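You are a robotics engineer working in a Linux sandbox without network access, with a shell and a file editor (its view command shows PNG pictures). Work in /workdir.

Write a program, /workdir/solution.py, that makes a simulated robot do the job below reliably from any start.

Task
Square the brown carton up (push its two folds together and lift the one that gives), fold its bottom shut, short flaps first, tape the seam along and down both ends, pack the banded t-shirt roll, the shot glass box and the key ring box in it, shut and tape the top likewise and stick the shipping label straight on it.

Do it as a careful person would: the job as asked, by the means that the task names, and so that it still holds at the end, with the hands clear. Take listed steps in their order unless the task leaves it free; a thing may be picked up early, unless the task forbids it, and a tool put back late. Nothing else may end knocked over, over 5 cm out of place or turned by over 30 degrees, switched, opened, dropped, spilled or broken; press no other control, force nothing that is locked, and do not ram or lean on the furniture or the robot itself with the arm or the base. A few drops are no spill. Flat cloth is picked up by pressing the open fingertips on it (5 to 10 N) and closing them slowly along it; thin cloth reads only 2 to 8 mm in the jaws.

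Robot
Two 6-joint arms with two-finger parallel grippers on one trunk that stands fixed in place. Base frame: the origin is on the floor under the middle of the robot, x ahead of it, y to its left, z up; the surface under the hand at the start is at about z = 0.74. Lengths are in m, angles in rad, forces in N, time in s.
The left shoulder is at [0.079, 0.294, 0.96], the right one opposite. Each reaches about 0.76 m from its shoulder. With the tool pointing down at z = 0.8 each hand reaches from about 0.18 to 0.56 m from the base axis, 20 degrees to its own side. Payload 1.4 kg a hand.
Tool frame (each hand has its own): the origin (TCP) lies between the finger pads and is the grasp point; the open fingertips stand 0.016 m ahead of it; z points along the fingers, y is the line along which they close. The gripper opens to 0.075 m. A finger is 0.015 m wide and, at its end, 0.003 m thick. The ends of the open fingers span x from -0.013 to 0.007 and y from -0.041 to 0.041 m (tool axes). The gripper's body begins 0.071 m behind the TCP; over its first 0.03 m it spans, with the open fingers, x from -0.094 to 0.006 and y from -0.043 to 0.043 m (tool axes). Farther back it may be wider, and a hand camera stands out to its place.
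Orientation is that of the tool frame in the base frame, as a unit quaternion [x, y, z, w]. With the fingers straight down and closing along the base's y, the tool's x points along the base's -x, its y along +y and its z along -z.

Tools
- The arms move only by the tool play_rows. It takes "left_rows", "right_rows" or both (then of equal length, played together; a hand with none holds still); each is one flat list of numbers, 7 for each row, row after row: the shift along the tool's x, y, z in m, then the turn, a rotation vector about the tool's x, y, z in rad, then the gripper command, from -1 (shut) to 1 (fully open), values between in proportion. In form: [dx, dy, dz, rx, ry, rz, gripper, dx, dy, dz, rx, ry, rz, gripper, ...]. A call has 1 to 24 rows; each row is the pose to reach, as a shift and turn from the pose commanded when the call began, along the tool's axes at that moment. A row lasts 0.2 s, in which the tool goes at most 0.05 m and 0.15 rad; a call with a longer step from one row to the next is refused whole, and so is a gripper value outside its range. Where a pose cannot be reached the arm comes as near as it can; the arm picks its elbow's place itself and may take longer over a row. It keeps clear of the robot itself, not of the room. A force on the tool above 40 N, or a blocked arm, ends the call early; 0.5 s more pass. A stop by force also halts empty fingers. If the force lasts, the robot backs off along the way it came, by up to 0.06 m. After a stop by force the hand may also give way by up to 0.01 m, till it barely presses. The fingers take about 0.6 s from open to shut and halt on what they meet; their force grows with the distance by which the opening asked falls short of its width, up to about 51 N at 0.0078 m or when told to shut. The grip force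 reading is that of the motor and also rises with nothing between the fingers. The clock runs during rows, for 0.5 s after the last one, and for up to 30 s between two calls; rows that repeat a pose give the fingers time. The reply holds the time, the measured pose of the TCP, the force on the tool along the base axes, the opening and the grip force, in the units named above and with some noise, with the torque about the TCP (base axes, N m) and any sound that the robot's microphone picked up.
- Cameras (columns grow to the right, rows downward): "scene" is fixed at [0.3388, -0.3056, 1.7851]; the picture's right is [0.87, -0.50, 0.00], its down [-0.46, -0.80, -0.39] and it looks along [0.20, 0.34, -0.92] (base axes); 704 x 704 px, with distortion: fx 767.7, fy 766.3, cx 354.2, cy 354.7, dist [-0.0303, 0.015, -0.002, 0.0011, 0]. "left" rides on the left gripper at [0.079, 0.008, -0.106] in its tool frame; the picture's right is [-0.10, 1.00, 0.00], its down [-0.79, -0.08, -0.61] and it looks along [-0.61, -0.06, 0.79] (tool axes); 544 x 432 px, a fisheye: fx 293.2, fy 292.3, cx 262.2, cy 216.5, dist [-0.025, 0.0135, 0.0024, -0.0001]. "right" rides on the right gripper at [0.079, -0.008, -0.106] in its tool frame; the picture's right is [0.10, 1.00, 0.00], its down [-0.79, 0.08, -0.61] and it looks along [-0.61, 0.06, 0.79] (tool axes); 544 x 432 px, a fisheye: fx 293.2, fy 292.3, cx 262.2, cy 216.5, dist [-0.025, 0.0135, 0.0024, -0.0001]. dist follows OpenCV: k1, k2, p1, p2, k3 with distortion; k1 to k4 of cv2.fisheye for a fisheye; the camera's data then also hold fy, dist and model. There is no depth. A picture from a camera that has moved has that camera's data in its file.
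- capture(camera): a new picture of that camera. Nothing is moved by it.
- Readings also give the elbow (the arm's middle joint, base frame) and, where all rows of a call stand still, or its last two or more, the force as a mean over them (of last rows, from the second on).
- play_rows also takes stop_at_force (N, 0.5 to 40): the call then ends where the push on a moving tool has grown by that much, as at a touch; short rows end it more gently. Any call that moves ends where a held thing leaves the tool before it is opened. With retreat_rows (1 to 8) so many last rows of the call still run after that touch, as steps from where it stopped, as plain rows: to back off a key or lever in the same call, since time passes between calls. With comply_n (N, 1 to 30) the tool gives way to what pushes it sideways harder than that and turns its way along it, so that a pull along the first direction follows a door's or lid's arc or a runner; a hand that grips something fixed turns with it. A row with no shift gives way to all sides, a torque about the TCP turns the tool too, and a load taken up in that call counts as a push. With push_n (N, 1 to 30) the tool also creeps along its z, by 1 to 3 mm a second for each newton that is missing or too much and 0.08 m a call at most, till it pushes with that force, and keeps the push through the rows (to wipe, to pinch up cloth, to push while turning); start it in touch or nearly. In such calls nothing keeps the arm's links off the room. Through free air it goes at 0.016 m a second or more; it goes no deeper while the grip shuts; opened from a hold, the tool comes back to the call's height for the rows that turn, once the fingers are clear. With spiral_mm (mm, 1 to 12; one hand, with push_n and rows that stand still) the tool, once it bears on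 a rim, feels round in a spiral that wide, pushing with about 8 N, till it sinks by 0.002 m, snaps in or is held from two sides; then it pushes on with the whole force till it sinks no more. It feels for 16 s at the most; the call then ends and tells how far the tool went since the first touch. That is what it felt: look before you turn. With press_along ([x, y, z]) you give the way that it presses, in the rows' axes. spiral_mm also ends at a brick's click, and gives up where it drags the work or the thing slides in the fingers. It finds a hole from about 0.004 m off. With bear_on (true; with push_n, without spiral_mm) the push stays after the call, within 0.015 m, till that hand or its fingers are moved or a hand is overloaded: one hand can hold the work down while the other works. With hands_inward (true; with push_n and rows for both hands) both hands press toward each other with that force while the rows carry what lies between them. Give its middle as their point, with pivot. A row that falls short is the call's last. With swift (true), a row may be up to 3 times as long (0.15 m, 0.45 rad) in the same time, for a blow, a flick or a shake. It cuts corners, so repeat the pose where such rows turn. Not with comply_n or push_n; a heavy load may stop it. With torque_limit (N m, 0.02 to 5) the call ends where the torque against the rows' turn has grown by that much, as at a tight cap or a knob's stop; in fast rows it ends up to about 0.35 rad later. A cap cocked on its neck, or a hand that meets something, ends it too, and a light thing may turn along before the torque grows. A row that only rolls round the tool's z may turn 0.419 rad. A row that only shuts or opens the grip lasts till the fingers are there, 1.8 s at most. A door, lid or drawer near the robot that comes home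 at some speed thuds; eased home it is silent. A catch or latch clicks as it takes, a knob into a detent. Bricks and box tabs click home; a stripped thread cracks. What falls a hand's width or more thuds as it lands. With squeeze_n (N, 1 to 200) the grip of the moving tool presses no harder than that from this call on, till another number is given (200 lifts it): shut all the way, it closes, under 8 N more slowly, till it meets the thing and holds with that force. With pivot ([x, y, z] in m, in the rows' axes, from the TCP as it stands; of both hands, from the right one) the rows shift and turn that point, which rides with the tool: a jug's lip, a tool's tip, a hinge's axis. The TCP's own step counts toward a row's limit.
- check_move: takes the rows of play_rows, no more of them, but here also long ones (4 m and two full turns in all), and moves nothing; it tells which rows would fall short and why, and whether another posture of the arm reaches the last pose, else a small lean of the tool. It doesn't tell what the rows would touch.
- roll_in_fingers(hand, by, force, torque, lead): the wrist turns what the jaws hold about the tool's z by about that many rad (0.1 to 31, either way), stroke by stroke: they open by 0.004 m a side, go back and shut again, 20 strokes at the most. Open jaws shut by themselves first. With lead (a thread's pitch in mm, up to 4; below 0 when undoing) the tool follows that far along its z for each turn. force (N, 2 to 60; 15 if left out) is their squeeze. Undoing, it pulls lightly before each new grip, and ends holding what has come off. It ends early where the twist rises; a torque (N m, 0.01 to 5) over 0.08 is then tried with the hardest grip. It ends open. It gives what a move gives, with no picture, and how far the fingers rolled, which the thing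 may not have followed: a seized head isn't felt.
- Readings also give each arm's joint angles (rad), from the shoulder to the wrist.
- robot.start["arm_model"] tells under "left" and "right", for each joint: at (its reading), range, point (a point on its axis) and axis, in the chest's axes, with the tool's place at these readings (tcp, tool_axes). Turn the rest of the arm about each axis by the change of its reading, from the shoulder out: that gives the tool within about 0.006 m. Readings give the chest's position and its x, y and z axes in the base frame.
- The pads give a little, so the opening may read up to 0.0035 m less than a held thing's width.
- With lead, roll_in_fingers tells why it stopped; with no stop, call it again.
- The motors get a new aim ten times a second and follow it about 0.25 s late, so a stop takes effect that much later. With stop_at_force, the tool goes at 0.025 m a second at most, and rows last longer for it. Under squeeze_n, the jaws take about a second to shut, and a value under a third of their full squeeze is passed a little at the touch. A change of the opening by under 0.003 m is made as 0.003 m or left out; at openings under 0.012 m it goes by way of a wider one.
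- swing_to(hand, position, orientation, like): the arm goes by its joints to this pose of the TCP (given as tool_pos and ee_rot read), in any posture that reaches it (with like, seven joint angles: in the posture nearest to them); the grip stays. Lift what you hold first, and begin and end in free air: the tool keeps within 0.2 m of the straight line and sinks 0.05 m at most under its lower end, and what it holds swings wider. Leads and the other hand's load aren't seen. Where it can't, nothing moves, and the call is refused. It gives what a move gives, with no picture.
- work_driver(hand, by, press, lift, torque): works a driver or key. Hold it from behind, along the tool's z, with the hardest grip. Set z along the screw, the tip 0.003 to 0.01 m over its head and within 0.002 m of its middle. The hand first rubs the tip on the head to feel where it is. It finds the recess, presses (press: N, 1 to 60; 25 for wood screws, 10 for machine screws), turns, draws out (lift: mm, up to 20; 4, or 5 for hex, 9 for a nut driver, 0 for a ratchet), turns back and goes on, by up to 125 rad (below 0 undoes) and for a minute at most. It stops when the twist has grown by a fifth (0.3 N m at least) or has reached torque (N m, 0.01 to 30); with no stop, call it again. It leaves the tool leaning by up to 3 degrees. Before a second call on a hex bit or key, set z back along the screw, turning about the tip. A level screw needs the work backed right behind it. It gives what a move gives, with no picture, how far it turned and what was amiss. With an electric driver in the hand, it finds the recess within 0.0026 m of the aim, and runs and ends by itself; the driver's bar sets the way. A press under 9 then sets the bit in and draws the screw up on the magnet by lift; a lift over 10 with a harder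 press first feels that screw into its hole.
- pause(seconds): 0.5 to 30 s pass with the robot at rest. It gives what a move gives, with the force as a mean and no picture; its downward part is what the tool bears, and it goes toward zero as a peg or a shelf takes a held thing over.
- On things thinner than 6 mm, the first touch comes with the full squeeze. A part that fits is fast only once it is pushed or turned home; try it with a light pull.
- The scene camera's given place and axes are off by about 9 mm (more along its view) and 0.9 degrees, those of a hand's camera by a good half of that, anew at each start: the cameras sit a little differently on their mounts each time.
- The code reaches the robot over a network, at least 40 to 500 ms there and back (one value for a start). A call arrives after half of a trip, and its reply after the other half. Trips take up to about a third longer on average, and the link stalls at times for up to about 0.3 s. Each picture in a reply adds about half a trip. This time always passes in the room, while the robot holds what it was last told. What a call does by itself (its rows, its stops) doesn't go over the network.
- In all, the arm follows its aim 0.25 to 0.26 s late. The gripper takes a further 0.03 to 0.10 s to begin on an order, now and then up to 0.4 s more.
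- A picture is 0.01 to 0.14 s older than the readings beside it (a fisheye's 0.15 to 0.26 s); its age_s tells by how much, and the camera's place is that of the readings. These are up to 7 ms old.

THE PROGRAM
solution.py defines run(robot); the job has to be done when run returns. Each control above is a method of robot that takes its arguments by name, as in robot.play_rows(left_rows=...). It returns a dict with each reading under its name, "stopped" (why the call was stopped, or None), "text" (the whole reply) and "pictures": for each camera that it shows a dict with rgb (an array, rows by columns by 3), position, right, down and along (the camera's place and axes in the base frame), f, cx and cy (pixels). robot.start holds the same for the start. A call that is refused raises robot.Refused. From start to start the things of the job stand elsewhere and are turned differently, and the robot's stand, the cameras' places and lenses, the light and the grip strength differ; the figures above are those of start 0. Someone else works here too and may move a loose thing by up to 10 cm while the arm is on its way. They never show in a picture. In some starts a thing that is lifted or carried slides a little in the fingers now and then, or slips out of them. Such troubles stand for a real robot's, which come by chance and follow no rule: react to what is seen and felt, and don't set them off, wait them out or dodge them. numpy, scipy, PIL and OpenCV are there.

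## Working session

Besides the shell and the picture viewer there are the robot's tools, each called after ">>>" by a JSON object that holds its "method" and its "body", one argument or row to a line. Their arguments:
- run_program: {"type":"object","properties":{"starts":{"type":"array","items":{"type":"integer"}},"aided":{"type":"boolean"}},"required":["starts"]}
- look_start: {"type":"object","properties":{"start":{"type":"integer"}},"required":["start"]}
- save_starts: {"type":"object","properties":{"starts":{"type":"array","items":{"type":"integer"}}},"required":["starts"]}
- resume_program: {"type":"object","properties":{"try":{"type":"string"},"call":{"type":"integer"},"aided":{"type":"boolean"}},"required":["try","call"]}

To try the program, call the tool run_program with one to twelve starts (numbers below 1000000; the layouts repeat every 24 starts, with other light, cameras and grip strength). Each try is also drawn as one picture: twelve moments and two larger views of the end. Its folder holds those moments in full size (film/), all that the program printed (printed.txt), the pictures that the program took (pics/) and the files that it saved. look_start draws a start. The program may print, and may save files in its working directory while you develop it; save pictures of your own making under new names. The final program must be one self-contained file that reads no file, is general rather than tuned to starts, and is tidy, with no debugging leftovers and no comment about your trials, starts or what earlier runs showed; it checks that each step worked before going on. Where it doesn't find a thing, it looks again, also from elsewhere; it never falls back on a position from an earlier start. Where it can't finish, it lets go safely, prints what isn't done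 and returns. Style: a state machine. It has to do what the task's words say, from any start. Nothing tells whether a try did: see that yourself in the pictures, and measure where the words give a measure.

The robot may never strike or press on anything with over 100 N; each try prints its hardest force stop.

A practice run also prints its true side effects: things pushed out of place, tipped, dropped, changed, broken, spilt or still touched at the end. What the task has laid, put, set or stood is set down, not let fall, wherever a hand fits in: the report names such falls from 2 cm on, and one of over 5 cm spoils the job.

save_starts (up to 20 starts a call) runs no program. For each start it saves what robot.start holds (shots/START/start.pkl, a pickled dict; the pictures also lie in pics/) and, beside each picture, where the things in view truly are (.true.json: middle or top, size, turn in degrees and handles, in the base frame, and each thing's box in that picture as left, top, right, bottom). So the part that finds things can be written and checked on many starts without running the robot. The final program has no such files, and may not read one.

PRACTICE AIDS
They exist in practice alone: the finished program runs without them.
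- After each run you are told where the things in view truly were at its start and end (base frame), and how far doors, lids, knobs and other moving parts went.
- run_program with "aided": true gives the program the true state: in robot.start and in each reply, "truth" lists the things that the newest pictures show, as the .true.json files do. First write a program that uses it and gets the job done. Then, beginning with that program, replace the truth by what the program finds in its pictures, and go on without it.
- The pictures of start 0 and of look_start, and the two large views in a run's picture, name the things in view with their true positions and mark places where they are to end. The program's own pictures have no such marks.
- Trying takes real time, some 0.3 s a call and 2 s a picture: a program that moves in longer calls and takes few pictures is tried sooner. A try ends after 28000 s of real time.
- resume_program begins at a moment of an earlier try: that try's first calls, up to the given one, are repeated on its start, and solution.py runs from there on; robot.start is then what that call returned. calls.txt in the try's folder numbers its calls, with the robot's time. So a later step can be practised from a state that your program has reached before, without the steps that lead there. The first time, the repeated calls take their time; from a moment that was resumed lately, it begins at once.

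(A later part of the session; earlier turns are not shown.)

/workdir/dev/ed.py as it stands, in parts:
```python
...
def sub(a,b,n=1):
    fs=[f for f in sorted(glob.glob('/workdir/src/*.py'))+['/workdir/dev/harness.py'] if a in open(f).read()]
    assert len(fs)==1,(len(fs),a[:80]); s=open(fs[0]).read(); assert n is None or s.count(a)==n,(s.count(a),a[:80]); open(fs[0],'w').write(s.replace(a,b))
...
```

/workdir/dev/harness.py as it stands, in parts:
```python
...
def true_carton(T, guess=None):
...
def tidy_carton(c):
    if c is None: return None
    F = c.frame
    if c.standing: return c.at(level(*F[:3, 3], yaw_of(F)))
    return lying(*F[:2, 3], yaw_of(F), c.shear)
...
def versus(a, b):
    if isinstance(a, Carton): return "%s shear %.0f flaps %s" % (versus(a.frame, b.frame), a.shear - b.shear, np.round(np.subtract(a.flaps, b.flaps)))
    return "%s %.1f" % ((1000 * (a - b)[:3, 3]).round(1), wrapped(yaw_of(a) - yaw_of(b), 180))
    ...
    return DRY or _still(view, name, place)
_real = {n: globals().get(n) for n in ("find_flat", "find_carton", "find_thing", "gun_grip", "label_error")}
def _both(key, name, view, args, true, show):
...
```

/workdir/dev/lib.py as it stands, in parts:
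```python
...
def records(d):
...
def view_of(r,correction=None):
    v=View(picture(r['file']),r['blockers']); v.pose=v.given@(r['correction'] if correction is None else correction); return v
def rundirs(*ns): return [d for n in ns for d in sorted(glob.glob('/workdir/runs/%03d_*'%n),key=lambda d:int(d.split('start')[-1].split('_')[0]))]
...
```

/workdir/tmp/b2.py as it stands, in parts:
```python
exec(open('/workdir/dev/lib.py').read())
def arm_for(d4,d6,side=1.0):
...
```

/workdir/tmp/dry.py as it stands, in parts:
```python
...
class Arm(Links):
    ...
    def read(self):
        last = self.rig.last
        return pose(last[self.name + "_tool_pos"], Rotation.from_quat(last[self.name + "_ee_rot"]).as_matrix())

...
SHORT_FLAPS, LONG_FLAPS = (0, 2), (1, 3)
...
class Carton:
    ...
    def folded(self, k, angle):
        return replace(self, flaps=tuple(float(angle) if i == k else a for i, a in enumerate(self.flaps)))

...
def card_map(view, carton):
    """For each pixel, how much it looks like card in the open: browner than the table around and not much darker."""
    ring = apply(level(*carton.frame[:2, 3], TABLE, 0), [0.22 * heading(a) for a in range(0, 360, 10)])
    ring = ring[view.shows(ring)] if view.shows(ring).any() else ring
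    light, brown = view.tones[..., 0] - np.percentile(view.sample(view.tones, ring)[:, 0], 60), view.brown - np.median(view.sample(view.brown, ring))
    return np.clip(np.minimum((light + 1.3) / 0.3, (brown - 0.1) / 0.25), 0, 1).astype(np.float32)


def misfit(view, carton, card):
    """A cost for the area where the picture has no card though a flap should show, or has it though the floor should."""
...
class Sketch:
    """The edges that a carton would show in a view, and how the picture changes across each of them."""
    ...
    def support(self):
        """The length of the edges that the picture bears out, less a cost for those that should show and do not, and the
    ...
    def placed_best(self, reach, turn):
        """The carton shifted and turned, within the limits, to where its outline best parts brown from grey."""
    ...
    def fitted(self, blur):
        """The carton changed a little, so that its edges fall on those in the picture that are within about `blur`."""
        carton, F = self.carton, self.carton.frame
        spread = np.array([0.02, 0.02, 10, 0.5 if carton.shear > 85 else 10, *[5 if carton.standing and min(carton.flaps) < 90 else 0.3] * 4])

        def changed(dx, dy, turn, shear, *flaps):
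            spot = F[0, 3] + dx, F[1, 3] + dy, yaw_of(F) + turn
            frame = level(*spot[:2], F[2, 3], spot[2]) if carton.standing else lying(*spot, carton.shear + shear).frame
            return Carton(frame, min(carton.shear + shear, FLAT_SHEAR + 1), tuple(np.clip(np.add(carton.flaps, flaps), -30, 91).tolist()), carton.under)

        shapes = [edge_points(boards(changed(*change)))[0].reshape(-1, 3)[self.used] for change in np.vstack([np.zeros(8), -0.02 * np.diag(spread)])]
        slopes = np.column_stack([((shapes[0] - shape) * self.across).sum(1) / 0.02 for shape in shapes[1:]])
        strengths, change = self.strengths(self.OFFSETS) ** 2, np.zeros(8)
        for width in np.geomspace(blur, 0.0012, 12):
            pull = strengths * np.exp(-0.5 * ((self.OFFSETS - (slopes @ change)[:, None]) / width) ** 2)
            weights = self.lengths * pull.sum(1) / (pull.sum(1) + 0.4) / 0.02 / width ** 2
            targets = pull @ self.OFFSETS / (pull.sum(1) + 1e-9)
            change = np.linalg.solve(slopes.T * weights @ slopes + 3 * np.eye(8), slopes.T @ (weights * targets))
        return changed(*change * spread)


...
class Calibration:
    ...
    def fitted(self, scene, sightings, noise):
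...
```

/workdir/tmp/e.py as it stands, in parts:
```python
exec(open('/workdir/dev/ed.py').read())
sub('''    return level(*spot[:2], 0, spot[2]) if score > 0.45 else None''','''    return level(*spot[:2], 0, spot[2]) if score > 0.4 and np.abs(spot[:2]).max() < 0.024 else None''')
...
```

```bash
cd /workdir; cat dev/ed.py; python3 - <<'EOF'
exec(open('dev/ed.py').read())
sub("""        spread = np.array([0.02, 0.02, 10, 0.5 if carton.shear > 85 else 10, *[5 if carton.standing and min(carton.flaps) < 90 else 0.3] * 4])
""","""        shut, stiff = min(carton.flaps) >= 90, carton.shear > 85 or min(carton.under) >= 90
        spread = np.array([0.02, 0.02, 10, 0.5 if shut or stiff else 10, *[5 if carton.standing and not shut else 0.3] * 4])
""")
EOF
cat > tmp/s1.py <<'EOF'
exec(open('/workdir/dev/lib.py').read())
def find_shut(view, guess, report):
    carton = Sketch(view, guess).placed_best(0.02, 6) if PB else guess
    for blur in (0.008, 0.004, 0.002):
        carton = replace(Sketch(view, carton).fitted(blur), flaps=guess.flaps)
    card = card_map(view, carton)
    def worth(c): return Sketch(view, c).support()[0] - misfit(view, c, card)
    base=worth(carton); ups=[max((worth(carton.folded(k,a))-base,a) for a in range(30,61,3)) for k in LONG_FLAPS]
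    sk=Sketch(view,carton)
    return carton, sk.support()[1], (sk.lengths*sk.needed).sum(), ups
for d in rundirs(86,87):
    R=records(d); after=False
    for r in R:
        if r['kind']=='check' and r['args'][0]=='shut': after=True; continue
        neg=r['kind']=='find_carton' and r['state']=='close' and r['args'][0].flaps[1]>89
        if r['kind']=='find_carton' and (after or neg):
            after=False; g=replace(r['args'][0],shear=0.0); v=view_of(r); t=tidy_carton(true_carton(r['T'],g))
            if t is None or abs(t.frame[2,3]-g.frame[2,3])>0.02: continue
            out=[]
            for PB in (0,1):
                c,share,length,ups=find_shut(v,g,0); out.append('%s sh %.2f len %.2f up %5.2f %5.2f'%(versus(c.frame,t.frame),share,length,ups[0][0],ups[1][0]))
            print(d[-10:],r['n'],'NEG' if neg else '   ','guess',versus(g.frame,t.frame),'|',out[0],'|',out[1] if out[1][:14]!=out[0][:14] else '')
EOF
python3 tmp/s1.py | sed 's/  */ /g'
```

```text
import glob
def sub(a,b,n=1):
    fs=[f for f in sorted(glob.glob('/workdir/src/*.py'))+['/workdir/dev/harness.py'] if a in open(f).read()]
    assert len(fs)==1,(len(fs),a[:80]); s=open(fs[0]).read(); assert n is None or s.count(a)==n,(s.count(a),a[:80]); open(fs[0],'w').write(s.replace(a,b))
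def between(a,z,b):
    fs=[f for f in sorted(glob.glob('/workdir/src/*.py')) if a in open(f).read()]
    assert len(fs)==1,(len(fs),a[:80]); s=open(fs[0]).read(); assert s.count(a)==1,a; i=s.index(a); j=s.index(z,i) if z else len(s); open(fs[0],'w').write(s[:i]+b+s[j:])
086_start0 216 guess [-4.5 4.5 -1.3] -1.1 | [-1.7 -1.1 -1.3] -0.2 sh 0.70 len 0.31 up -0.02 -0.01 | 
086_start0 419 guess [-3.2 -2.1 0.9] 0.2 | [-2.7 -2.2 0.9] 0.2 sh 0.73 len 0.32 up -0.02 0.00 | 
086_start3 257 guess [-2.8 3.4 -1.1] -0.6 | [-1.2 0.7 -1.1] 0.0 sh 0.68 len 0.41 up -0.07 -0.01 | 
086_start3 449 guess [-2. 0.5 0.8] 0.0 | [-2.6 0.6 0.8] -0.0 sh 0.63 len 0.43 up -0.06 -0.02 | 
086_start5 265 guess [-1.9 2.1 -1.2] -0.9 | [ 0.1 -0.5 -1.2] -0.2 sh 0.81 len 0.39 up -0.05 -0.02 | 
086_start5 312 NEG guess [-0. 0.3 -1. ] -0.3 | [-0.2 0.2 -1. ] -0.3 sh 0.82 len 0.78 up -0.10 -0.11 | 
086_start5 325 guess [-4.4 4.6 -1.2] -0.6 | [-0.4 -0.4 -1.2] -0.3 sh 0.80 len 0.37 up -0.04 0.00 | 
086_start5 371 NEG guess [-7.1 -5. -1. ] 0.0 | [-0.4 -0.3 -1. ] -0.3 sh 0.82 len 0.78 up -0.11 -0.10 | 
086_start5 372 NEG guess [-0.3 -0.3 -1. ] -0.3 | [-0.5 -0.4 -1. ] -0.3 sh 0.82 len 0.78 up -0.11 -0.10 | 
086_start5 385 guess [-5.7 4.7 -1.2] -0.5 | [-0.4 -0.3 -1.2] -0.1 sh 0.81 len 0.37 up -0.04 -0.00 | 
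086_start5 431 NEG guess [-5.5 -3.8 -1. ] -0.1 | [-0.1 -0.4 -1. ] -0.2 sh 0.81 len 0.79 up -0.10 -0.10 | 
086_start5 432 NEG guess [-0.2 -0. -1. ] -0.3 | [-0.4 -0.1 -1. ] -0.3 sh 0.82 len 0.78 up -0.10 -0.11 | 
086_start5 445 guess [-5.2 3.8 -1.2] -1.4 | [-0.3 -0.6 -1.2] -0.0 sh 0.81 len 0.37 up -0.04 0.00 | 
086_start7 248 guess [-1.5 1.7 -1.3] -1.3 | [-1.3 -0.6 -1.3] -0.3 sh 0.74 len 0.44 up -0.10 -0.03 | 
086_start7 287 guess [-2.1 1.4 -1.3] -0.6 | [-1. -0.1 -1.3] -0.2 sh 0.75 len 0.44 up -0.09 -0.03 | 
086_start7 483 guess [-2.1 -0.2 0.8] 0.0 | [-3.2 -0.5 0.8] -0.0 sh 0.76 len 0.43 up -0.09 -0.03 | 
086_start8 224 guess [-3.1 2.3 -1.3] -0.2 | [-2.6 0.1 -1.3] 0.3 sh 0.61 len 0.42 up -0.09 -0.03 | 
086_start8 417 guess [-2.6 -0.7 0.9] 0.3 | [-3.9 -0.8 0.9] 0.2 sh 0.65 len 0.41 up -0.09 -0.02 | 
086_start9 241 guess [-1.5 4.1 -1.3] -1.0 | [ 0.3 0.9 -1.3] 0.1 sh 0.49 len 0.47 up -0.08 -0.04 | 
086_start9 435 guess [-1.1 0.2 0.8] 0.0 | [-0.4 0.8 0.8] 0.2 sh 0.59 len 0.46 up -0.09 -0.03 | 
087_start1 250 guess [-2.4 1.3 -1.3] -0.9 | [-1. -0.6 -1.3] -0.0 sh 0.65 len 0.37 up -0.03 0.00 | 
087_start1 288 guess [-3.6 1.8 -1.3] -0.1 | [-1. -0.5 -1.3] -0.1 sh 0.60 len 0.37 up -0.05 -0.00 | 
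087_start1 309 guess [-3.1 0.7 -1.3] -0.4 | [-0.9 -0.4 -1.3] -0.2 sh 0.56 len 0.40 up -0.05 0.00 | 
087_start1 427 guess [-2.6 -2.2 -1. ] 1.5 | [ 1.3 0.4 -1. ] -0.1 sh 0.56 len 0.39 up -0.06 -0.00 | 
087_start2 268 guess [-3.3 2.1 -1.2] -0.5 | [-0.8 0.6 -1.2] -0.1 sh 0.53 len 0.42 up -0.09 -0.01 | 
087_start2 294 NEG guess [-4.4 6. -1. ] -1.1 | [-0.2 0.8 -1. ] 0.0 sh 0.70 len 0.71 up 0.12 0.11 | 
087_start2 307 guess [-4.3 2.5 -1.2] -0.4 | [-0.5 1. -1.2] 0.1 sh 0.55 len 0.42 up -0.08 -0.01 | 
087_start2 352 guess [-4.3 2.2 -1.2] -0.4 | [-1.6 0.5 -1.2] 0.1 sh 0.60 len 0.44 up -0.07 -0.02 | 
087_start2 420 guess [-3.4 1.3 -1.2] -0.2 | [-4.3 -0.8 -1.2] -0.0 sh 0.49 len 0.43 up -0.04 -0.01 | 
087_start4 244 guess [-4.3 3.1 -1.3] -0.8 | [-2.5 0.3 -1.3] -0.1 sh 0.82 len 0.63 up -0.00 -0.05 | 
087_start4 429 guess [-2.8 1.3 0.8] 0.0 | [-2.6 0.7 0.8] 0.3 sh 0.79 len 0.59 up 0.02 -0.04 | 
087_start6 260 guess [-4.7 4. -1.3] -0.9 | [-3.7 1.3 -1.3] -0.1 sh 0.63 len 0.38 up -0.07 -0.02 | 
087_start6 465 guess [-3.8 0.7 0.8] 0.0 | [-4.7 0.3 0.8] -0.2 sh 0.60 len 0.36 up -0.07 -0.01 | 
87_start10 240 guess [-4.1 3. -1.3] -1.6 | [-0.7 0.3 -1.3] -0.0 sh 0.60 len 0.36 up -0.05 -0.01 | 
87_start10 427 guess [-2.8 -1.1 0.8] 0.2 | [-3. -0.8 0.8] 0.2 sh 0.62 len 0.36 up -0.07 -0.01 | 
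87_start11 245 guess [-3.4 3.4 -1.3] -0.9 | [-2.3 -1.1 -1.3] -0.1 sh 0.57 len 0.43 up -0.07 -0.01 | 
87_start11 291 guess [-10. 5.5 -1.2] -1.4 | [-2.7 -0.5 -1.2] 0.1 sh 0.56 len 0.45 up -0.06 -0.01 | [-2.6 -0.6 -1.2] 0.2 sh 0.55 len 0.45 up -0.06 -0.01
87_start11 500 guess [-2.7 -0.5 0.8] -0.0 | [-3.9 -0.9 0.8] -0.3 sh 0.63 len 0.42 up -0.10 -0.01 | 
87_start12 268 guess [-2.2 3.8 -1.3] -0.7 | [-1.5 2. -1.3] -0.1 sh 0.80 len 0.57 up -0.07 -0.04 | 
87_start12 454 guess [-2.4 2.3 0.9] -0.3 | [-2.2 1.8 0.9] -0.2 sh 0.76 len 0.53 up -0.07 -0.03 | 
87_start13 245 guess [-3. 2.4 -1.1] -1.3 | [-0.9 -1.9 -1.1] 0.3 sh 0.50 len 0.35 up -0.06 -0.01 | 
87_start13 268 guess [-4. 2.2 -1.1] -0.4 | [-1.1 -1.4 -1.1] 0.4 sh 0.52 len 0.35 up -0.08 -0.01 | [-1.1 -1.5 -1.1] 0.4 sh 0.52 len 0.35 up -0.08 -0.01
87_start13 476 guess [-2.3 -2.2 0.9] 0.1 | [-3.6 -2.6 0.9] 0.2 sh 0.58 len 0.36 up -0.08 -0.01 | 
87_start13 485 NEG guess [-4.3 -2.7 1. ] 0.1 | [-2.7 -2.4 1. ] 0.1 sh 0.60 len 0.95 up 0.10 0.12 | 
87_start13 497 guess [-3.3 -0.9 0.9] -0.0 | [-3.4 -2.6 0.9] 0.2 sh 0.62 len 0.36 up -0.09 -0.01 | 
87_start13 506 NEG guess [-3.8 -2.7 1. ] 0.1 | [-2.7 -2.5 1. ] 0.0 sh 0.60 len 0.92 up 0.10 0.15 | 
87_start13 518 guess [-2.9 -0.8 0.9] -0.1 | [-3.2 -2.5 0.9] 0.2 sh 0.60 len 0.36 up -0.09 -0.01 | 
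87_start13 527 NEG guess [-4. -3.4 1. ] -0.0 | [-2.8 -2.8 1. ] 0.1 sh 0.60 len 0.92 up 0.11 0.15 | 
87_start13 539 guess [-3.7 0. 0.9] -0.3 | [-3.1 -2.3 0.9] 0.1 sh 0.61 len 0.36 up -0.09 -0.01 | 
87_start17 226 guess [-4.3 5.1 -1.3] -1.9 | [-1.8 1.7 -1.3] -0.3 sh 0.70 len 0.40 up -0.09 -0.01 | 
87_start22 235 guess [-3.2 0.6 -1.3] -1.4 | [-0.6 -0.4 -1.3] 0.3 sh 0.74 len 0.44 up -0.09 -0.02 | 
87_start22 439 guess [-3.2 -0.7 1. ] 0.4 | [-2.5 -0.4 1. ] 0.5 sh 0.73 len 0.42 up -0.08 -0.02 | 
87_start24 254 guess [-4. 5.3 -1.3] -0.5 | [-2.5 0. -1.3] 0.2 sh 0.66 len 0.35 up -0.06 -0.00 | 
87_start24 441 guess [-3. -0.4 0.9] 0.2 | [-3.9 -0.8 0.9] 0.2 sh 0.71 len 0.39 up -0.07 -0.01 | 
87_start27 248 guess [-3.9 6.8 -1.2] -3.1 | [-0.2 2.2 -1.2] -0.1 sh 0.82 len 0.56 up 0.02 -0.05 | 
87_start27 269 guess [-2.3 4.9 -1.2] -0.5 | [-0.5 2.2 -1.2] -0.1 sh 0.82 len 0.57 up 0.02 -0.05 | 
87_start27 460 guess [-1.4 2.4 0.8] 0.1 | [-1.9 1.7 0.8] 0.0 sh 0.81 len 0.53 up -0.05 -0.04 | 
```

```bash
cd /workdir; ls; wc -l src/*; cat dev/build; cat dev/ed.py
```

```text
__pycache__
dev
pics
runs
shots
solution.py
src
start0
tmp
x
   138 src/1_geometry.py
   360 src/2_arms.py
    94 src/3_things.py
    74 src/4_camera.py
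   177 src/5_eyes.py
   190 src/5_eyes_carton.py
   128 src/6_calibration.py
   188 src/7_bench.py
   760 src/8_job.py
  2109 total
#!/usr/bin/env python3
# build [run:call] [NAME=value ...]   -> dev solution.py
import sys,glob,base64,py_compile
s="".join(open(f).read() for f in sorted(glob.glob('/workdir/src/*.py')))+open('/workdir/dev/harness.py').read()
for a in sys.argv[1:]:
    if '=' in a: s+=a+"\n"
    elif a.endswith('.py'): s+=open(a).read()
    else:
        r,*st,n=a.split(':'); f=glob.glob('/workdir/runs/%03d_start%s/ck_%04d_*.pkl'%(int(r),st[0] if st else '*',int(n)))[0]
        s+='RESUME = %r\n'%base64.b64encode(open(f,'rb').read()).decode(); print('resume',f.split('/')[-2],'call',int(n),f.split('/')[-1])
open('/workdir/solution.py','w').write(s); py_compile.compile('/workdir/solution.py',doraise=True)
import glob
def sub(a,b,n=1):
    fs=[f for f in sorted(glob.glob('/workdir/src/*.py'))+['/workdir/dev/harness.py'] if a in open(f).read()]
    assert len(fs)==1,(len(fs),a[:80]); s=open(fs[0]).read(); assert n is None or s.count(a)==n,(s.count(a),a[:80]); open(fs[0],'w').write(s.replace(a,b))
def between(a,z,b):
    fs=[f for f in sorted(glob.glob('/workdir/src/*.py')) if a in open(f).read()]
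    assert len(fs)==1,(len(fs),a[:80]); s=open(fs[0]).read(); assert s.count(a)==1,a; i=s.index(a); j=s.index(z,i) if z else len(s); open(fs[0],'w').write(s[:i]+b+s[j:])
```

```bash
cd /workdir; cat src/2_arms.py
```

```text
# -------------------------------------------------------------------------------------------------------------- arms

UPPER_ARM, FOREARM, FOREARM_BEND, WRIST = 0.264, np.hypot(0.245, 0.06), np.arctan2(0.06, 0.245), 0.074
WRIST_IN_TOOL = np.array([-0.044, 0.0, -0.1663])
FINGERTIP, CAMERA_IN_TOOL = np.array([0.0, 0.0, 0.016]), np.array([0.079, 0.0, -0.106])
DOWN = axes_zx(-UP, -X)
WIDE_OPEN = 0.075
JOINT_LOW = np.array([-2.583, -1.536, 0.035, -1.536, 0.035, -2.059])
JOINT_HIGH = np.array([3.019, 2.059, 3.054, 1.536, 3.107, 2.059])
JOINT_STIFFNESS = np.array([80.0, 80.0, 80.0, 10.0, 10.0, 10.0])
GUARDED_BALLS = np.array([[-0.044, 0, -0.125, 0.071], [-0.044, 0, -0.085, 0.042], [0.085, 0, -0.11, 0.032], [0, 0, 0, 0.035]])
GUARDED_ELBOW = 0.035
STAND = [box(pose(), [-0.3, -0.8, 0.5], [0.16, 0.8, 0.84]), box(pose(), [-0.3, -0.2, 0.5], [0.06, 0.2, 1.5]),
         box(pose(), [0, 0.24, 0.8], [0.098, 0.36, 1.0]), box(pose(), [0, -0.36, 0.8], [0.098, -0.24, 1.0])]
CLUTTER_TOP, TABLE_EDGE = TABLE + 0.075, 0.2
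MAP_CORNER, MAP_CELL, MAP_SHAPE = np.array([0.1, -0.75]), 0.005, (160, 300)
NO_BALLS = np.zeros((0, 4))


def tip(place, axes, point=FINGERTIP):
    """The tool pose that has the given axes and puts a point of the tool, by default the shut fingertips, at a place."""
    return pose(np.asarray(place, float) - axes @ point, axes)


def hand_balls(opening):
    """The gripper as balls (x, y, z, radius) in the tool's frame."""
    w = opening / 2
    finger = np.array([[-0.003, w + 0.002, 0.006, 0.010], [-0.008, w + 0.004, -0.015, 0.014], [-0.028, w + 0.004, -0.018, 0.012],
                       [-0.012, w + 0.007, -0.045, 0.018], [-0.047, w + 0.007, -0.047, 0.018],
                       [-0.018, w + 0.007, -0.078, 0.024], [-0.070, w + 0.007, -0.078, 0.024]])
    body = [[-0.044, 0, -0.088, 0.042], [-0.044, 0, -0.125, 0.055], [0.035, 0, -0.118, 0.018], [0.085, 0, -0.11, 0.03]]
    return np.vstack([finger, finger * [1, -1, 1, 1], body])


class Links:
    """An arm's geometry. The offsets are what its joints truly stand beyond their readings; the shift moves its base."""

    def __init__(self, side, offsets=np.zeros(6), shift=ORIGIN):
        self.side, self.offsets, self.base = side, offsets, np.array([0.06, 0.3 * side, 0.96]) + shift

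    def forward(self, q):
        """The tool's poses and the places of shoulder, elbow, knuckle and wrist, for rows of joint readings."""
        s, q = self.side, q + self.offsets
        azimuth, pitch = -s * q[..., 0:1], q[..., 1:4].sum(-1, keepdims=True) - np.pi / 2
        yaw, roll = s * (q[..., 4:5] - np.pi / 2), -s * q[..., 5:6]
        out = np.concatenate([np.cos(azimuth), np.sin(azimuth), 0 * azimuth], -1)

        def leaning(angle):
            return np.sin(angle) * out + np.cos(angle) * UP

        shoulder = self.base + 0.02 * out
        elbow = shoulder + UPPER_ARM * leaning(q[..., 1:2])
        knuckle = elbow + FOREARM * leaning(q[..., 1:2] + q[..., 2:3] - FOREARM_BEND)
        wrist = knuckle + WRIST * leaning(pitch + np.pi / 2)
        z = np.cos(yaw) * leaning(pitch + np.pi / 2) + np.sin(yaw) * np.cross(UP, out)
        x = -np.cos(roll) * leaning(pitch) - np.sin(roll) * np.cross(z, leaning(pitch))
        T = np.zeros(q.shape[:-1] + (4, 4))
        T[..., :3, :3] = np.stack([x, np.cross(z, x), z], -1)
        T[..., :3, 3] = wrist - T[..., :3, :3] @ WRIST_IN_TOOL
        T[..., 3, 3] = 1
        return T, (shoulder, elbow, knuckle, wrist)

    def solve(self, T):
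        """The joint readings for tool poses, and the room left to the nearest limit (rad; below 0 when out of reach)."""
        s, T = self.side, np.asarray(T)
        x, z = T[..., :3, 0], T[..., :3, 2]
        wrist = T[..., :3, 3] + T[..., :3, :3] @ WRIST_IN_TOOL - self.base
        azimuth = np.arctan2(wrist[..., 1], wrist[..., 0])
        out = np.stack([np.cos(azimuth), np.sin(azimuth), 0 * azimuth], -1)
        yaw = np.arcsin(np.clip((z * np.cross(UP, out)).sum(-1), -1, 1))
        pitch = (np.arctan2(-z[..., 2], (z * out).sum(-1)) + 1.6) % (2 * np.pi) - 1.6
        under = -np.sin(pitch)[..., None] * out - np.cos(pitch)[..., None] * UP
        r, h = (wrist * out).sum(-1) - 0.02 - WRIST * np.cos(pitch), wrist[..., 2] + WRIST * np.sin(pitch)
        far = np.hypot(r, h)
        bend = np.arccos(np.clip((far ** 2 - UPPER_ARM ** 2 - FOREARM ** 2) / (2 * UPPER_ARM * FOREARM), -1, 1))
        lift = np.arctan2(r, h) - np.arctan2(FOREARM * np.sin(bend), UPPER_ARM + FOREARM * np.cos(bend))
        elbow = bend + FOREARM_BEND
        roll = np.arctan2((np.cross(under, x) * z).sum(-1), (under * x).sum(-1))
        q = np.stack([-s * azimuth, lift, elbow, pitch - lift - elbow + np.pi / 2, np.pi / 2 + s * yaw, -s * roll], -1) - self.offsets
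        return q, np.minimum(np.minimum(q - JOINT_LOW, JOINT_HIGH - q).min(-1), 12 * (UPPER_ARM + FOREARM - far))

    def true_pose(self, read):
        """Where the tool is when the robot reads it at a pose."""
        return self.forward(Links(self.side).solve(read)[0])[0]

    def balls(self, q, tool):
        """The centres and radii of the balls that stand for the arm: six up to the knuckle, knuckle, wrist, then the tool's."""
        T, (shoulder, elbow, knuckle, wrist) = self.forward(q)
        links = [(shoulder + elbow) / 2] + [elbow + t * (knuckle - elbow) for t in (0, 0.2, 0.4, 0.6, 0.8, 1)] + [wrist]
        held = tool[:, :3] @ np.swapaxes(T[..., :3, :3], -1, -2) + T[..., None, :3, 3]
        return np.concatenate([np.stack(links, -2), held], -2), np.array([0.05, 0.05, 0.04, 0.04, 0.04, 0.04, 0.06, 0.06, *tool[:, 3]])

    def reach(self, T):
        """The least room to the joints' limits (rad), to the robot's stand and from the camera to the table (0.1 for each cm)."""
        q, room = self.solve(T)
        centres = Links(self.side).balls(q, GUARDED_BALLS)[0][..., 6:, :]
        radii = np.array([0.04, 0.04, *GUARDED_BALLS[:, 3]])
        clear = [(box_distance(centres, b) - radii).min(-1) for b in STAND] + [centres[..., 4, 2] - radii[4] - TABLE]
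        return np.minimum(room, 10 * np.min(clear, axis=0))

    def bearing(self, place):
        return float(np.degrees(np.arctan2(place[1] - self.base[1], place[0] - self.base[0])))


@dataclass
class Room:
    """What an arm has to keep clear of: boxes, a map of the distances to the clutter on the table, and the other arm."""
    boxes: list
    clutter: np.ndarray
    other_arm: tuple = None

    def distances(self, points):
        """The distances of points from the clutter and from each box."""
        cell = np.clip(np.round((points[..., :2] - MAP_CORNER) / MAP_CELL).astype(int), 0, np.array(MAP_SHAPE) - 1)
        clutter = np.hypot(self.clutter[cell[..., 0], cell[..., 1]], np.maximum(points[..., 2] - CLUTTER_TOP, 0))
        return np.stack([clutter] + [box_distance(points, b) for b in self.boxes], -1)

    def clearances(self, arm, q, tool):
        """The least distances of an arm from the table (first), the stand, the things and the other arm."""
        centres, radii = arm.balls(q, tool)
        lower, sizes = centres[..., 4:, :], radii[4:]
        least = [(lower[..., 2] - sizes).min(-1) - TABLE] + [(box_distance(lower[..., 2:, :], b) - sizes[2:]).min(-1) for b in STAND]
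        least += list(np.moveaxis((self.distances(lower) - sizes[:, None]).min(-2), -1, 0))
        if self.other_arm is not None:
            others, other_radii = self.other_arm
            square = (centres ** 2).sum(-1)[..., None] + (others ** 2).sum(-1) - 2 * centres @ others.T
            least.append((np.sqrt(np.maximum(square, 0)) - radii[:, None] - other_radii).min((-1, -2)))
        return np.stack(least, -1)


def ease(arm, poses, room, tool):
    """The room that an arm has at the worst of its poses: to its limits (rad), or to the things (0.1 at a touch, 0.15 for each cm)."""
    clear = room.clearances(arm, arm.solve(poses)[0], tool)[..., 1 + len(STAND):].min((-1, -2))
    return np.minimum(arm.reach(poses).min(-1), 0.1 + 15 * clear)


def choose(arm, poses_for, options, room, tool, cost=lambda *option: 0.0):
    """The option whose poses are easiest, less its cost."""
    options = list(options)
    poses = np.array([poses_for(*option) for option in options])
    in_reach = arm.reach(poses).min(-1)
    score = np.minimum(ease(arm, poses, room, tool), 0.35) + 5 * np.minimum(in_reach - 0.05, 0)
    best = int(np.argmax(score - [cost(*option) for option in options]))
    if in_reach[best] < 0:
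        raise Trouble(f"the {arm.name} hand cannot reach")
    return options[best]


def find_way(arm, start, goal, tool, room, margin):
    """Rows of joint angles that lead from start to goal round the obstacles, and how far they cut into the margin."""
    ends = arm.solve([start, goal])[0]
    tight = np.minimum(room.clearances(arm, ends, tool), margin)
    end_balls = arm.balls(ends, tool)[0]
    t = np.linspace(0, 1, 12, endpoint=False)[:, None]

    def lay(vias):
        knots = [np.broadcast_to(ends[0], vias[:, 0].shape), *np.swapaxes(vias, 0, 1), np.broadcast_to(ends[1], vias[:, 0].shape)]
        return np.concatenate([a[:, None] + t * (b - a)[:, None] for a, b in zip(knots, knots[1:])] + [knots[-1][:, None]], 1)

    def judge(vias):
        q = lay(vias)
        centres = arm.balls(q, tool)[0]
        away = [np.linalg.norm(centres - balls, axis=-1).max(-1)[..., None] for balls in end_balls]
        wanted = np.minimum(margin, np.minimum(*[clear + 0.12 * d for clear, d in zip(tight, away)]))
        cut = np.maximum(wanted - room.clearances(arm, q, tool), 0).max(-1)
        outward = np.stack([np.cos(q[..., 0]), -arm.side * np.sin(q[..., 0])], -1)
        cut = np.maximum(cut, 0.07 - ((centres[..., 7, :2] - arm.base[:2]) * outward).sum(-1))
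        steps = np.linalg.norm(np.diff(centres, axis=1), axis=-1).max(-1)
        carried_high = 3 * (arm.load.weight > 0) * centres[..., -1, 2].max(1)
        return steps.sum(1) + 2 * (steps ** 2).sum(1) + carried_high + 60 * cut.max(1) + 10 * cut.sum(1), cut.max(1)

    def limited(vias):
        return np.clip(vias, np.maximum(JOINT_LOW + 0.06, [-9, -9, 0.55, -9, -9, -9]), JOINT_HIGH - 0.06)

    seeds = [[ends[0] + k / 4 * (ends[1] - ends[0]) for k in (1, 2, 3)]]
    for back, height in ((0.0, 0.05), (0.0, 0.12), (0.05, 0.03), (0.06, 0.1)):
        first, last = arm.solve([raised(backed(T, back), height) for T in (start, goal)])[0]
        seeds += [limited(np.array([first, (first + last) / 2 - [0, lift, 0, -lift, 0, 0], last])) for lift in (0, 0.3)]
    seeds, dice, found = np.array(seeds), np.random.default_rng(0), []
    costs, cuts = judge(seeds)
    for i in np.argsort(costs)[:3]:
        best, cost, cut = seeds[i], costs[i], cuts[i]
        for rounds in range(35):
            if cut < 0.002 and (i == 0 or rounds > 10):
                break
            noise = dice.choice([0.03, 0.08, 0.2, 0.5], (32, 1, 1)) * (dice.normal(size=(32, 1, 6)) + dice.normal(size=(32, 3, 6)))
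            tries = limited(best + noise * (dice.random((32, 3, 1)) < 0.6))
            new_costs, new_cuts = judge(tries)
            k = int(np.argmin(new_costs))
            if new_costs[k] < cost:
                best, cost, cut = tries[k], new_costs[k], new_cuts[k]
        found.append((cut, best))
        if cut < 0.3 * margin:
            break
    cut, best = min(found, key=lambda way: way[0])
    return lay(best[None])[0], cut


def thinned(poses, step=0.04, turn=7.5):
    """The same way in as few rows as the limits of a row allow."""
    fine = [poses[0]]
    for A, B in zip(poses, poses[1:]):
        d, a = apart(A, B)
        n = int(5 * max(d / step, a / turn)) + 1
        fine += [blend(A, B, (i + 1) / n) for i in range(n)]
    rows = [fine[0]]
    for T, following in zip(fine[1:], fine[2:]):
        if not near(rows[-1], following, step, turn):
            rows.append(T)
    return rows[1:] + [fine[-1]]


Load = namedtuple("Load", "balls weight middle point", defaults=(NO_BALLS, 0.0, FINGERTIP, FINGERTIP))
Load.__doc__ = "What a hand holds, in the tool's frame: its shape, weight, centre of mass and the point that does the pushing."


class Arm(Links):
    """An arm that is moved by true tool poses in the base frame, with its give under loads and pushes allowed for."""

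    def __init__(self, rig, name, side):
        super().__init__(side)
        self.rig, self.name, self.other, self.load, self.held = rig, name, None, Load(), None
        self.jaws, self.sent, self.goal, self.push = self.opening, self.read, self.at, ORIGIN

    def take_aim(self):
        """Gives the arm its aim as a pose rather than a step, since a stopped call leaves it unknown."""
        try:
            self.rig.last = self.rig.robot.swing_to(hand=self.name, position=self.sent[:3, 3].tolist(), like=list(self.rig.last[self.name + "_joint angles"]),
                                                    orientation=Rotation.from_matrix(self.sent[:3, :3]).as_quat().tolist())
        except self.rig.robot.Refused:
            self.sent, self.goal, self.push = self.read, self.at, ORIGIN

    def adopt(self, links):
        self.offsets, self.base = links.offsets, links.base
        self.goal = self.true_pose(self.sent)

    @property
    def read(self):
        last = self.rig.last
        return pose(last[self.name + "_tool_pos"], Rotation.from_quat(last[self.name + "_ee_rot"]).as_matrix())

    @property
    def at(self):
        return self.true_pose(self.read)

    @property
    def opening(self):
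        return self.rig.last[self.name + "_finger_gap"]

    @property
    def tool(self):
        return np.vstack([hand_balls(max(self.opening, self.jaws)), self.load.balls])

    def shape(self, T=None):
        return self.balls(self.solve(self.at if T is None else T)[0], self.tool)

    def aim(self, T, push):
        """The pose to ask for so that the tool is at T while it bears its load and exerts the push."""
        q, load = self.solve(T)[0], self.load
        nearby = self.forward(q + np.vstack([np.zeros(6), 1e-5 * np.eye(6)]))[0]
        work = (nearby @ [*load.middle, 1])[:, 2] * load.weight + (nearby @ [*load.point, 1])[:, :3] @ push
        return Links(self.side).forward(q + (work[1:] - work[0]) / 1e-5 / JOINT_STIFFNESS)[0]

    def move(self, way, push=None, **options):
        self.rig.go({self: way}, push=None if push is None else {self: push}, **options)

    def grip(self, width, squeeze=200):
        """Sets the jaws and returns the opening that they come to. A springy thing may halt the call; it is then repeated."""
        goal, self.jaws = self.goal, width
        try:
            self.move(goal, hold=4, squeeze_n=squeeze)
        except Trouble:
            self.move(goal, hold=3, squeeze_n=squeeze)
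        return self.opening

    def settle(self, goal, rounds=1):
        """Takes out what friction and load have left between the tool and a place."""
        for _ in range(rounds):
            miss = goal[:3, 3] - self.at[:3, 3]
            if np.linalg.norm(miss) > 0.0015:
                self.move(moved(self.goal, np.clip(miss, -0.015, 0.015)), step=0.006)

    def travel(self, goal, room, width=None, margin=0.02):
        """Goes to a pose through free air and sets the jaws on the way."""
        if self.reach(goal) < -0.02:
            raise Trouble(f"the {self.name} hand cannot reach")
        if width is not None:
            self.jaws = width
        centres, radii = self.other.shape()
        radii[1:4] += GUARDED_ELBOW
        q, cut = find_way(self, self.goal, goal, self.tool, replace(room, other_arm=(centres, radii)), margin)
        if cut > 0.8 * margin:
            raise Trouble(f"the {self.name} arm finds no free way")
        self.push = ORIGIN
        self.rig.play({self: thinned([self.goal, *self.forward(q[1:-1])[0], goal]) + [goal]})


class Rig:
    """The link to the robot, which plays the moves of one arm or of both."""

    def __init__(self, robot):
        self.robot, self.last, self.sounds = robot, robot.start, []
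        self.arms = left, right = Arm(self, "left", 1.0), Arm(self, "right", -1.0)
        left.other, right.other = right, left

    def play(self, paths, pushes=None, **options):
        """Plays equally long lists of poses, one for each arm that moves."""
        count = len(next(iter(paths.values())))
        pushes = pushes or {arm: [arm.push] * count for arm in paths}
        table, before = [], {arm: arm.sent for arm in paths}
        for k in range(count):
            aims = {arm: arm.aim(paths[arm][k], pushes[arm][k]) for arm in paths}
            n = int(max(max(d / 0.049, a / 8.45) for d, a in (apart(before[arm], aims[arm]) for arm in paths))) + 1
            table += [{arm: blend(before[arm], aims[arm], (i + 1) / n) for arm in paths} for i in range(n)]
            before = aims
        for part in np.array_split(np.arange(len(table)), -(-len(table) // 24)):
            rows = {}
            for arm in paths:
                grip = np.clip(2 * arm.jaws / WIDE_OPEN - 1, -1, 1)
                steps = [inv(arm.sent) @ table[k][arm] for k in part]
                rows[arm.name + "_rows"] = [round(float(v), 6) for D in steps
                                            for v in (*D[:3, 3], *Rotation.from_matrix(D[:3, :3]).as_rotvec(), grip)]
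            try:
                self.last = self.robot.play_rows(**rows, **options)
            except self.robot.Refused as refusal:
                raise Trouble(f"a move was refused: {refusal}") from None
            self.sounds += re.findall(r"\w+", " ".join(re.findall(r"heard: (.*)", self.last["text"])))
            for arm in paths:
                arm.sent, arm.goal, arm.push = table[part[-1]][arm], paths[arm][-1], pushes[arm][-1]
            if trouble := self.last["stopped"] or ("out of reach" in self.last["text"] and "a pose was out of reach"):
                for arm in paths:
                    arm.sent, arm.goal, arm.push = arm.aim(arm.at, ORIGIN), arm.at, ORIGIN
                for arm in self.arms:
                    arm.take_aim()
                raise Trouble(trouble)

    def go(self, ways, step=0.04, turn=8.0, hold=0, push=None, **options):
        """Moves arms together through their poses, by at most `step` and `turn` a row, and adds `hold` rows at rest.

        `push` gives for an arm the force to exert at each of its poses, or one force for all; it stays until changed."""
        push = push or {}
        ways = {arm: np.reshape(ways.get(arm, arm.goal), (-1, 4, 4)) for arm in self.arms if arm in ways or arm in push}
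        legs = max(len(way) for way in ways.values())
        ways = {arm: [arm.goal, *way, *[way[-1]] * (legs - len(way))] for arm, way in ways.items()}
        forces = {arm: [arm.push, *np.broadcast_to(push.get(arm, arm.push), (legs, 3))] for arm in ways}
        paths, pushes = {arm: [] for arm in ways}, {arm: [] for arm in ways}
        for k in range(legs):
            gaps = [apart(way[k], way[k + 1]) for way in ways.values()]
            change = max(np.linalg.norm(f[k + 1] - f[k]) for f in forces.values())
            n = max(1, int(np.ceil(max(change / 3, *(max(d / step, a / turn) for d, a in gaps)) - 1e-6)))
            shares = [(i + 1) / n for i in range(n)] + [1.0] * (hold if k == legs - 1 else 0)
            for arm, way in ways.items():
                paths[arm] += [blend(way[k], way[k + 1], t) for t in shares]
                pushes[arm] += [forces[arm][k] + t * (forces[arm][k + 1] - forces[arm][k]) for t in shares]
        self.play(paths, pushes, **options)

    def picture(self, camera):
        return self.robot.capture(camera=camera)["pictures"][camera]
```

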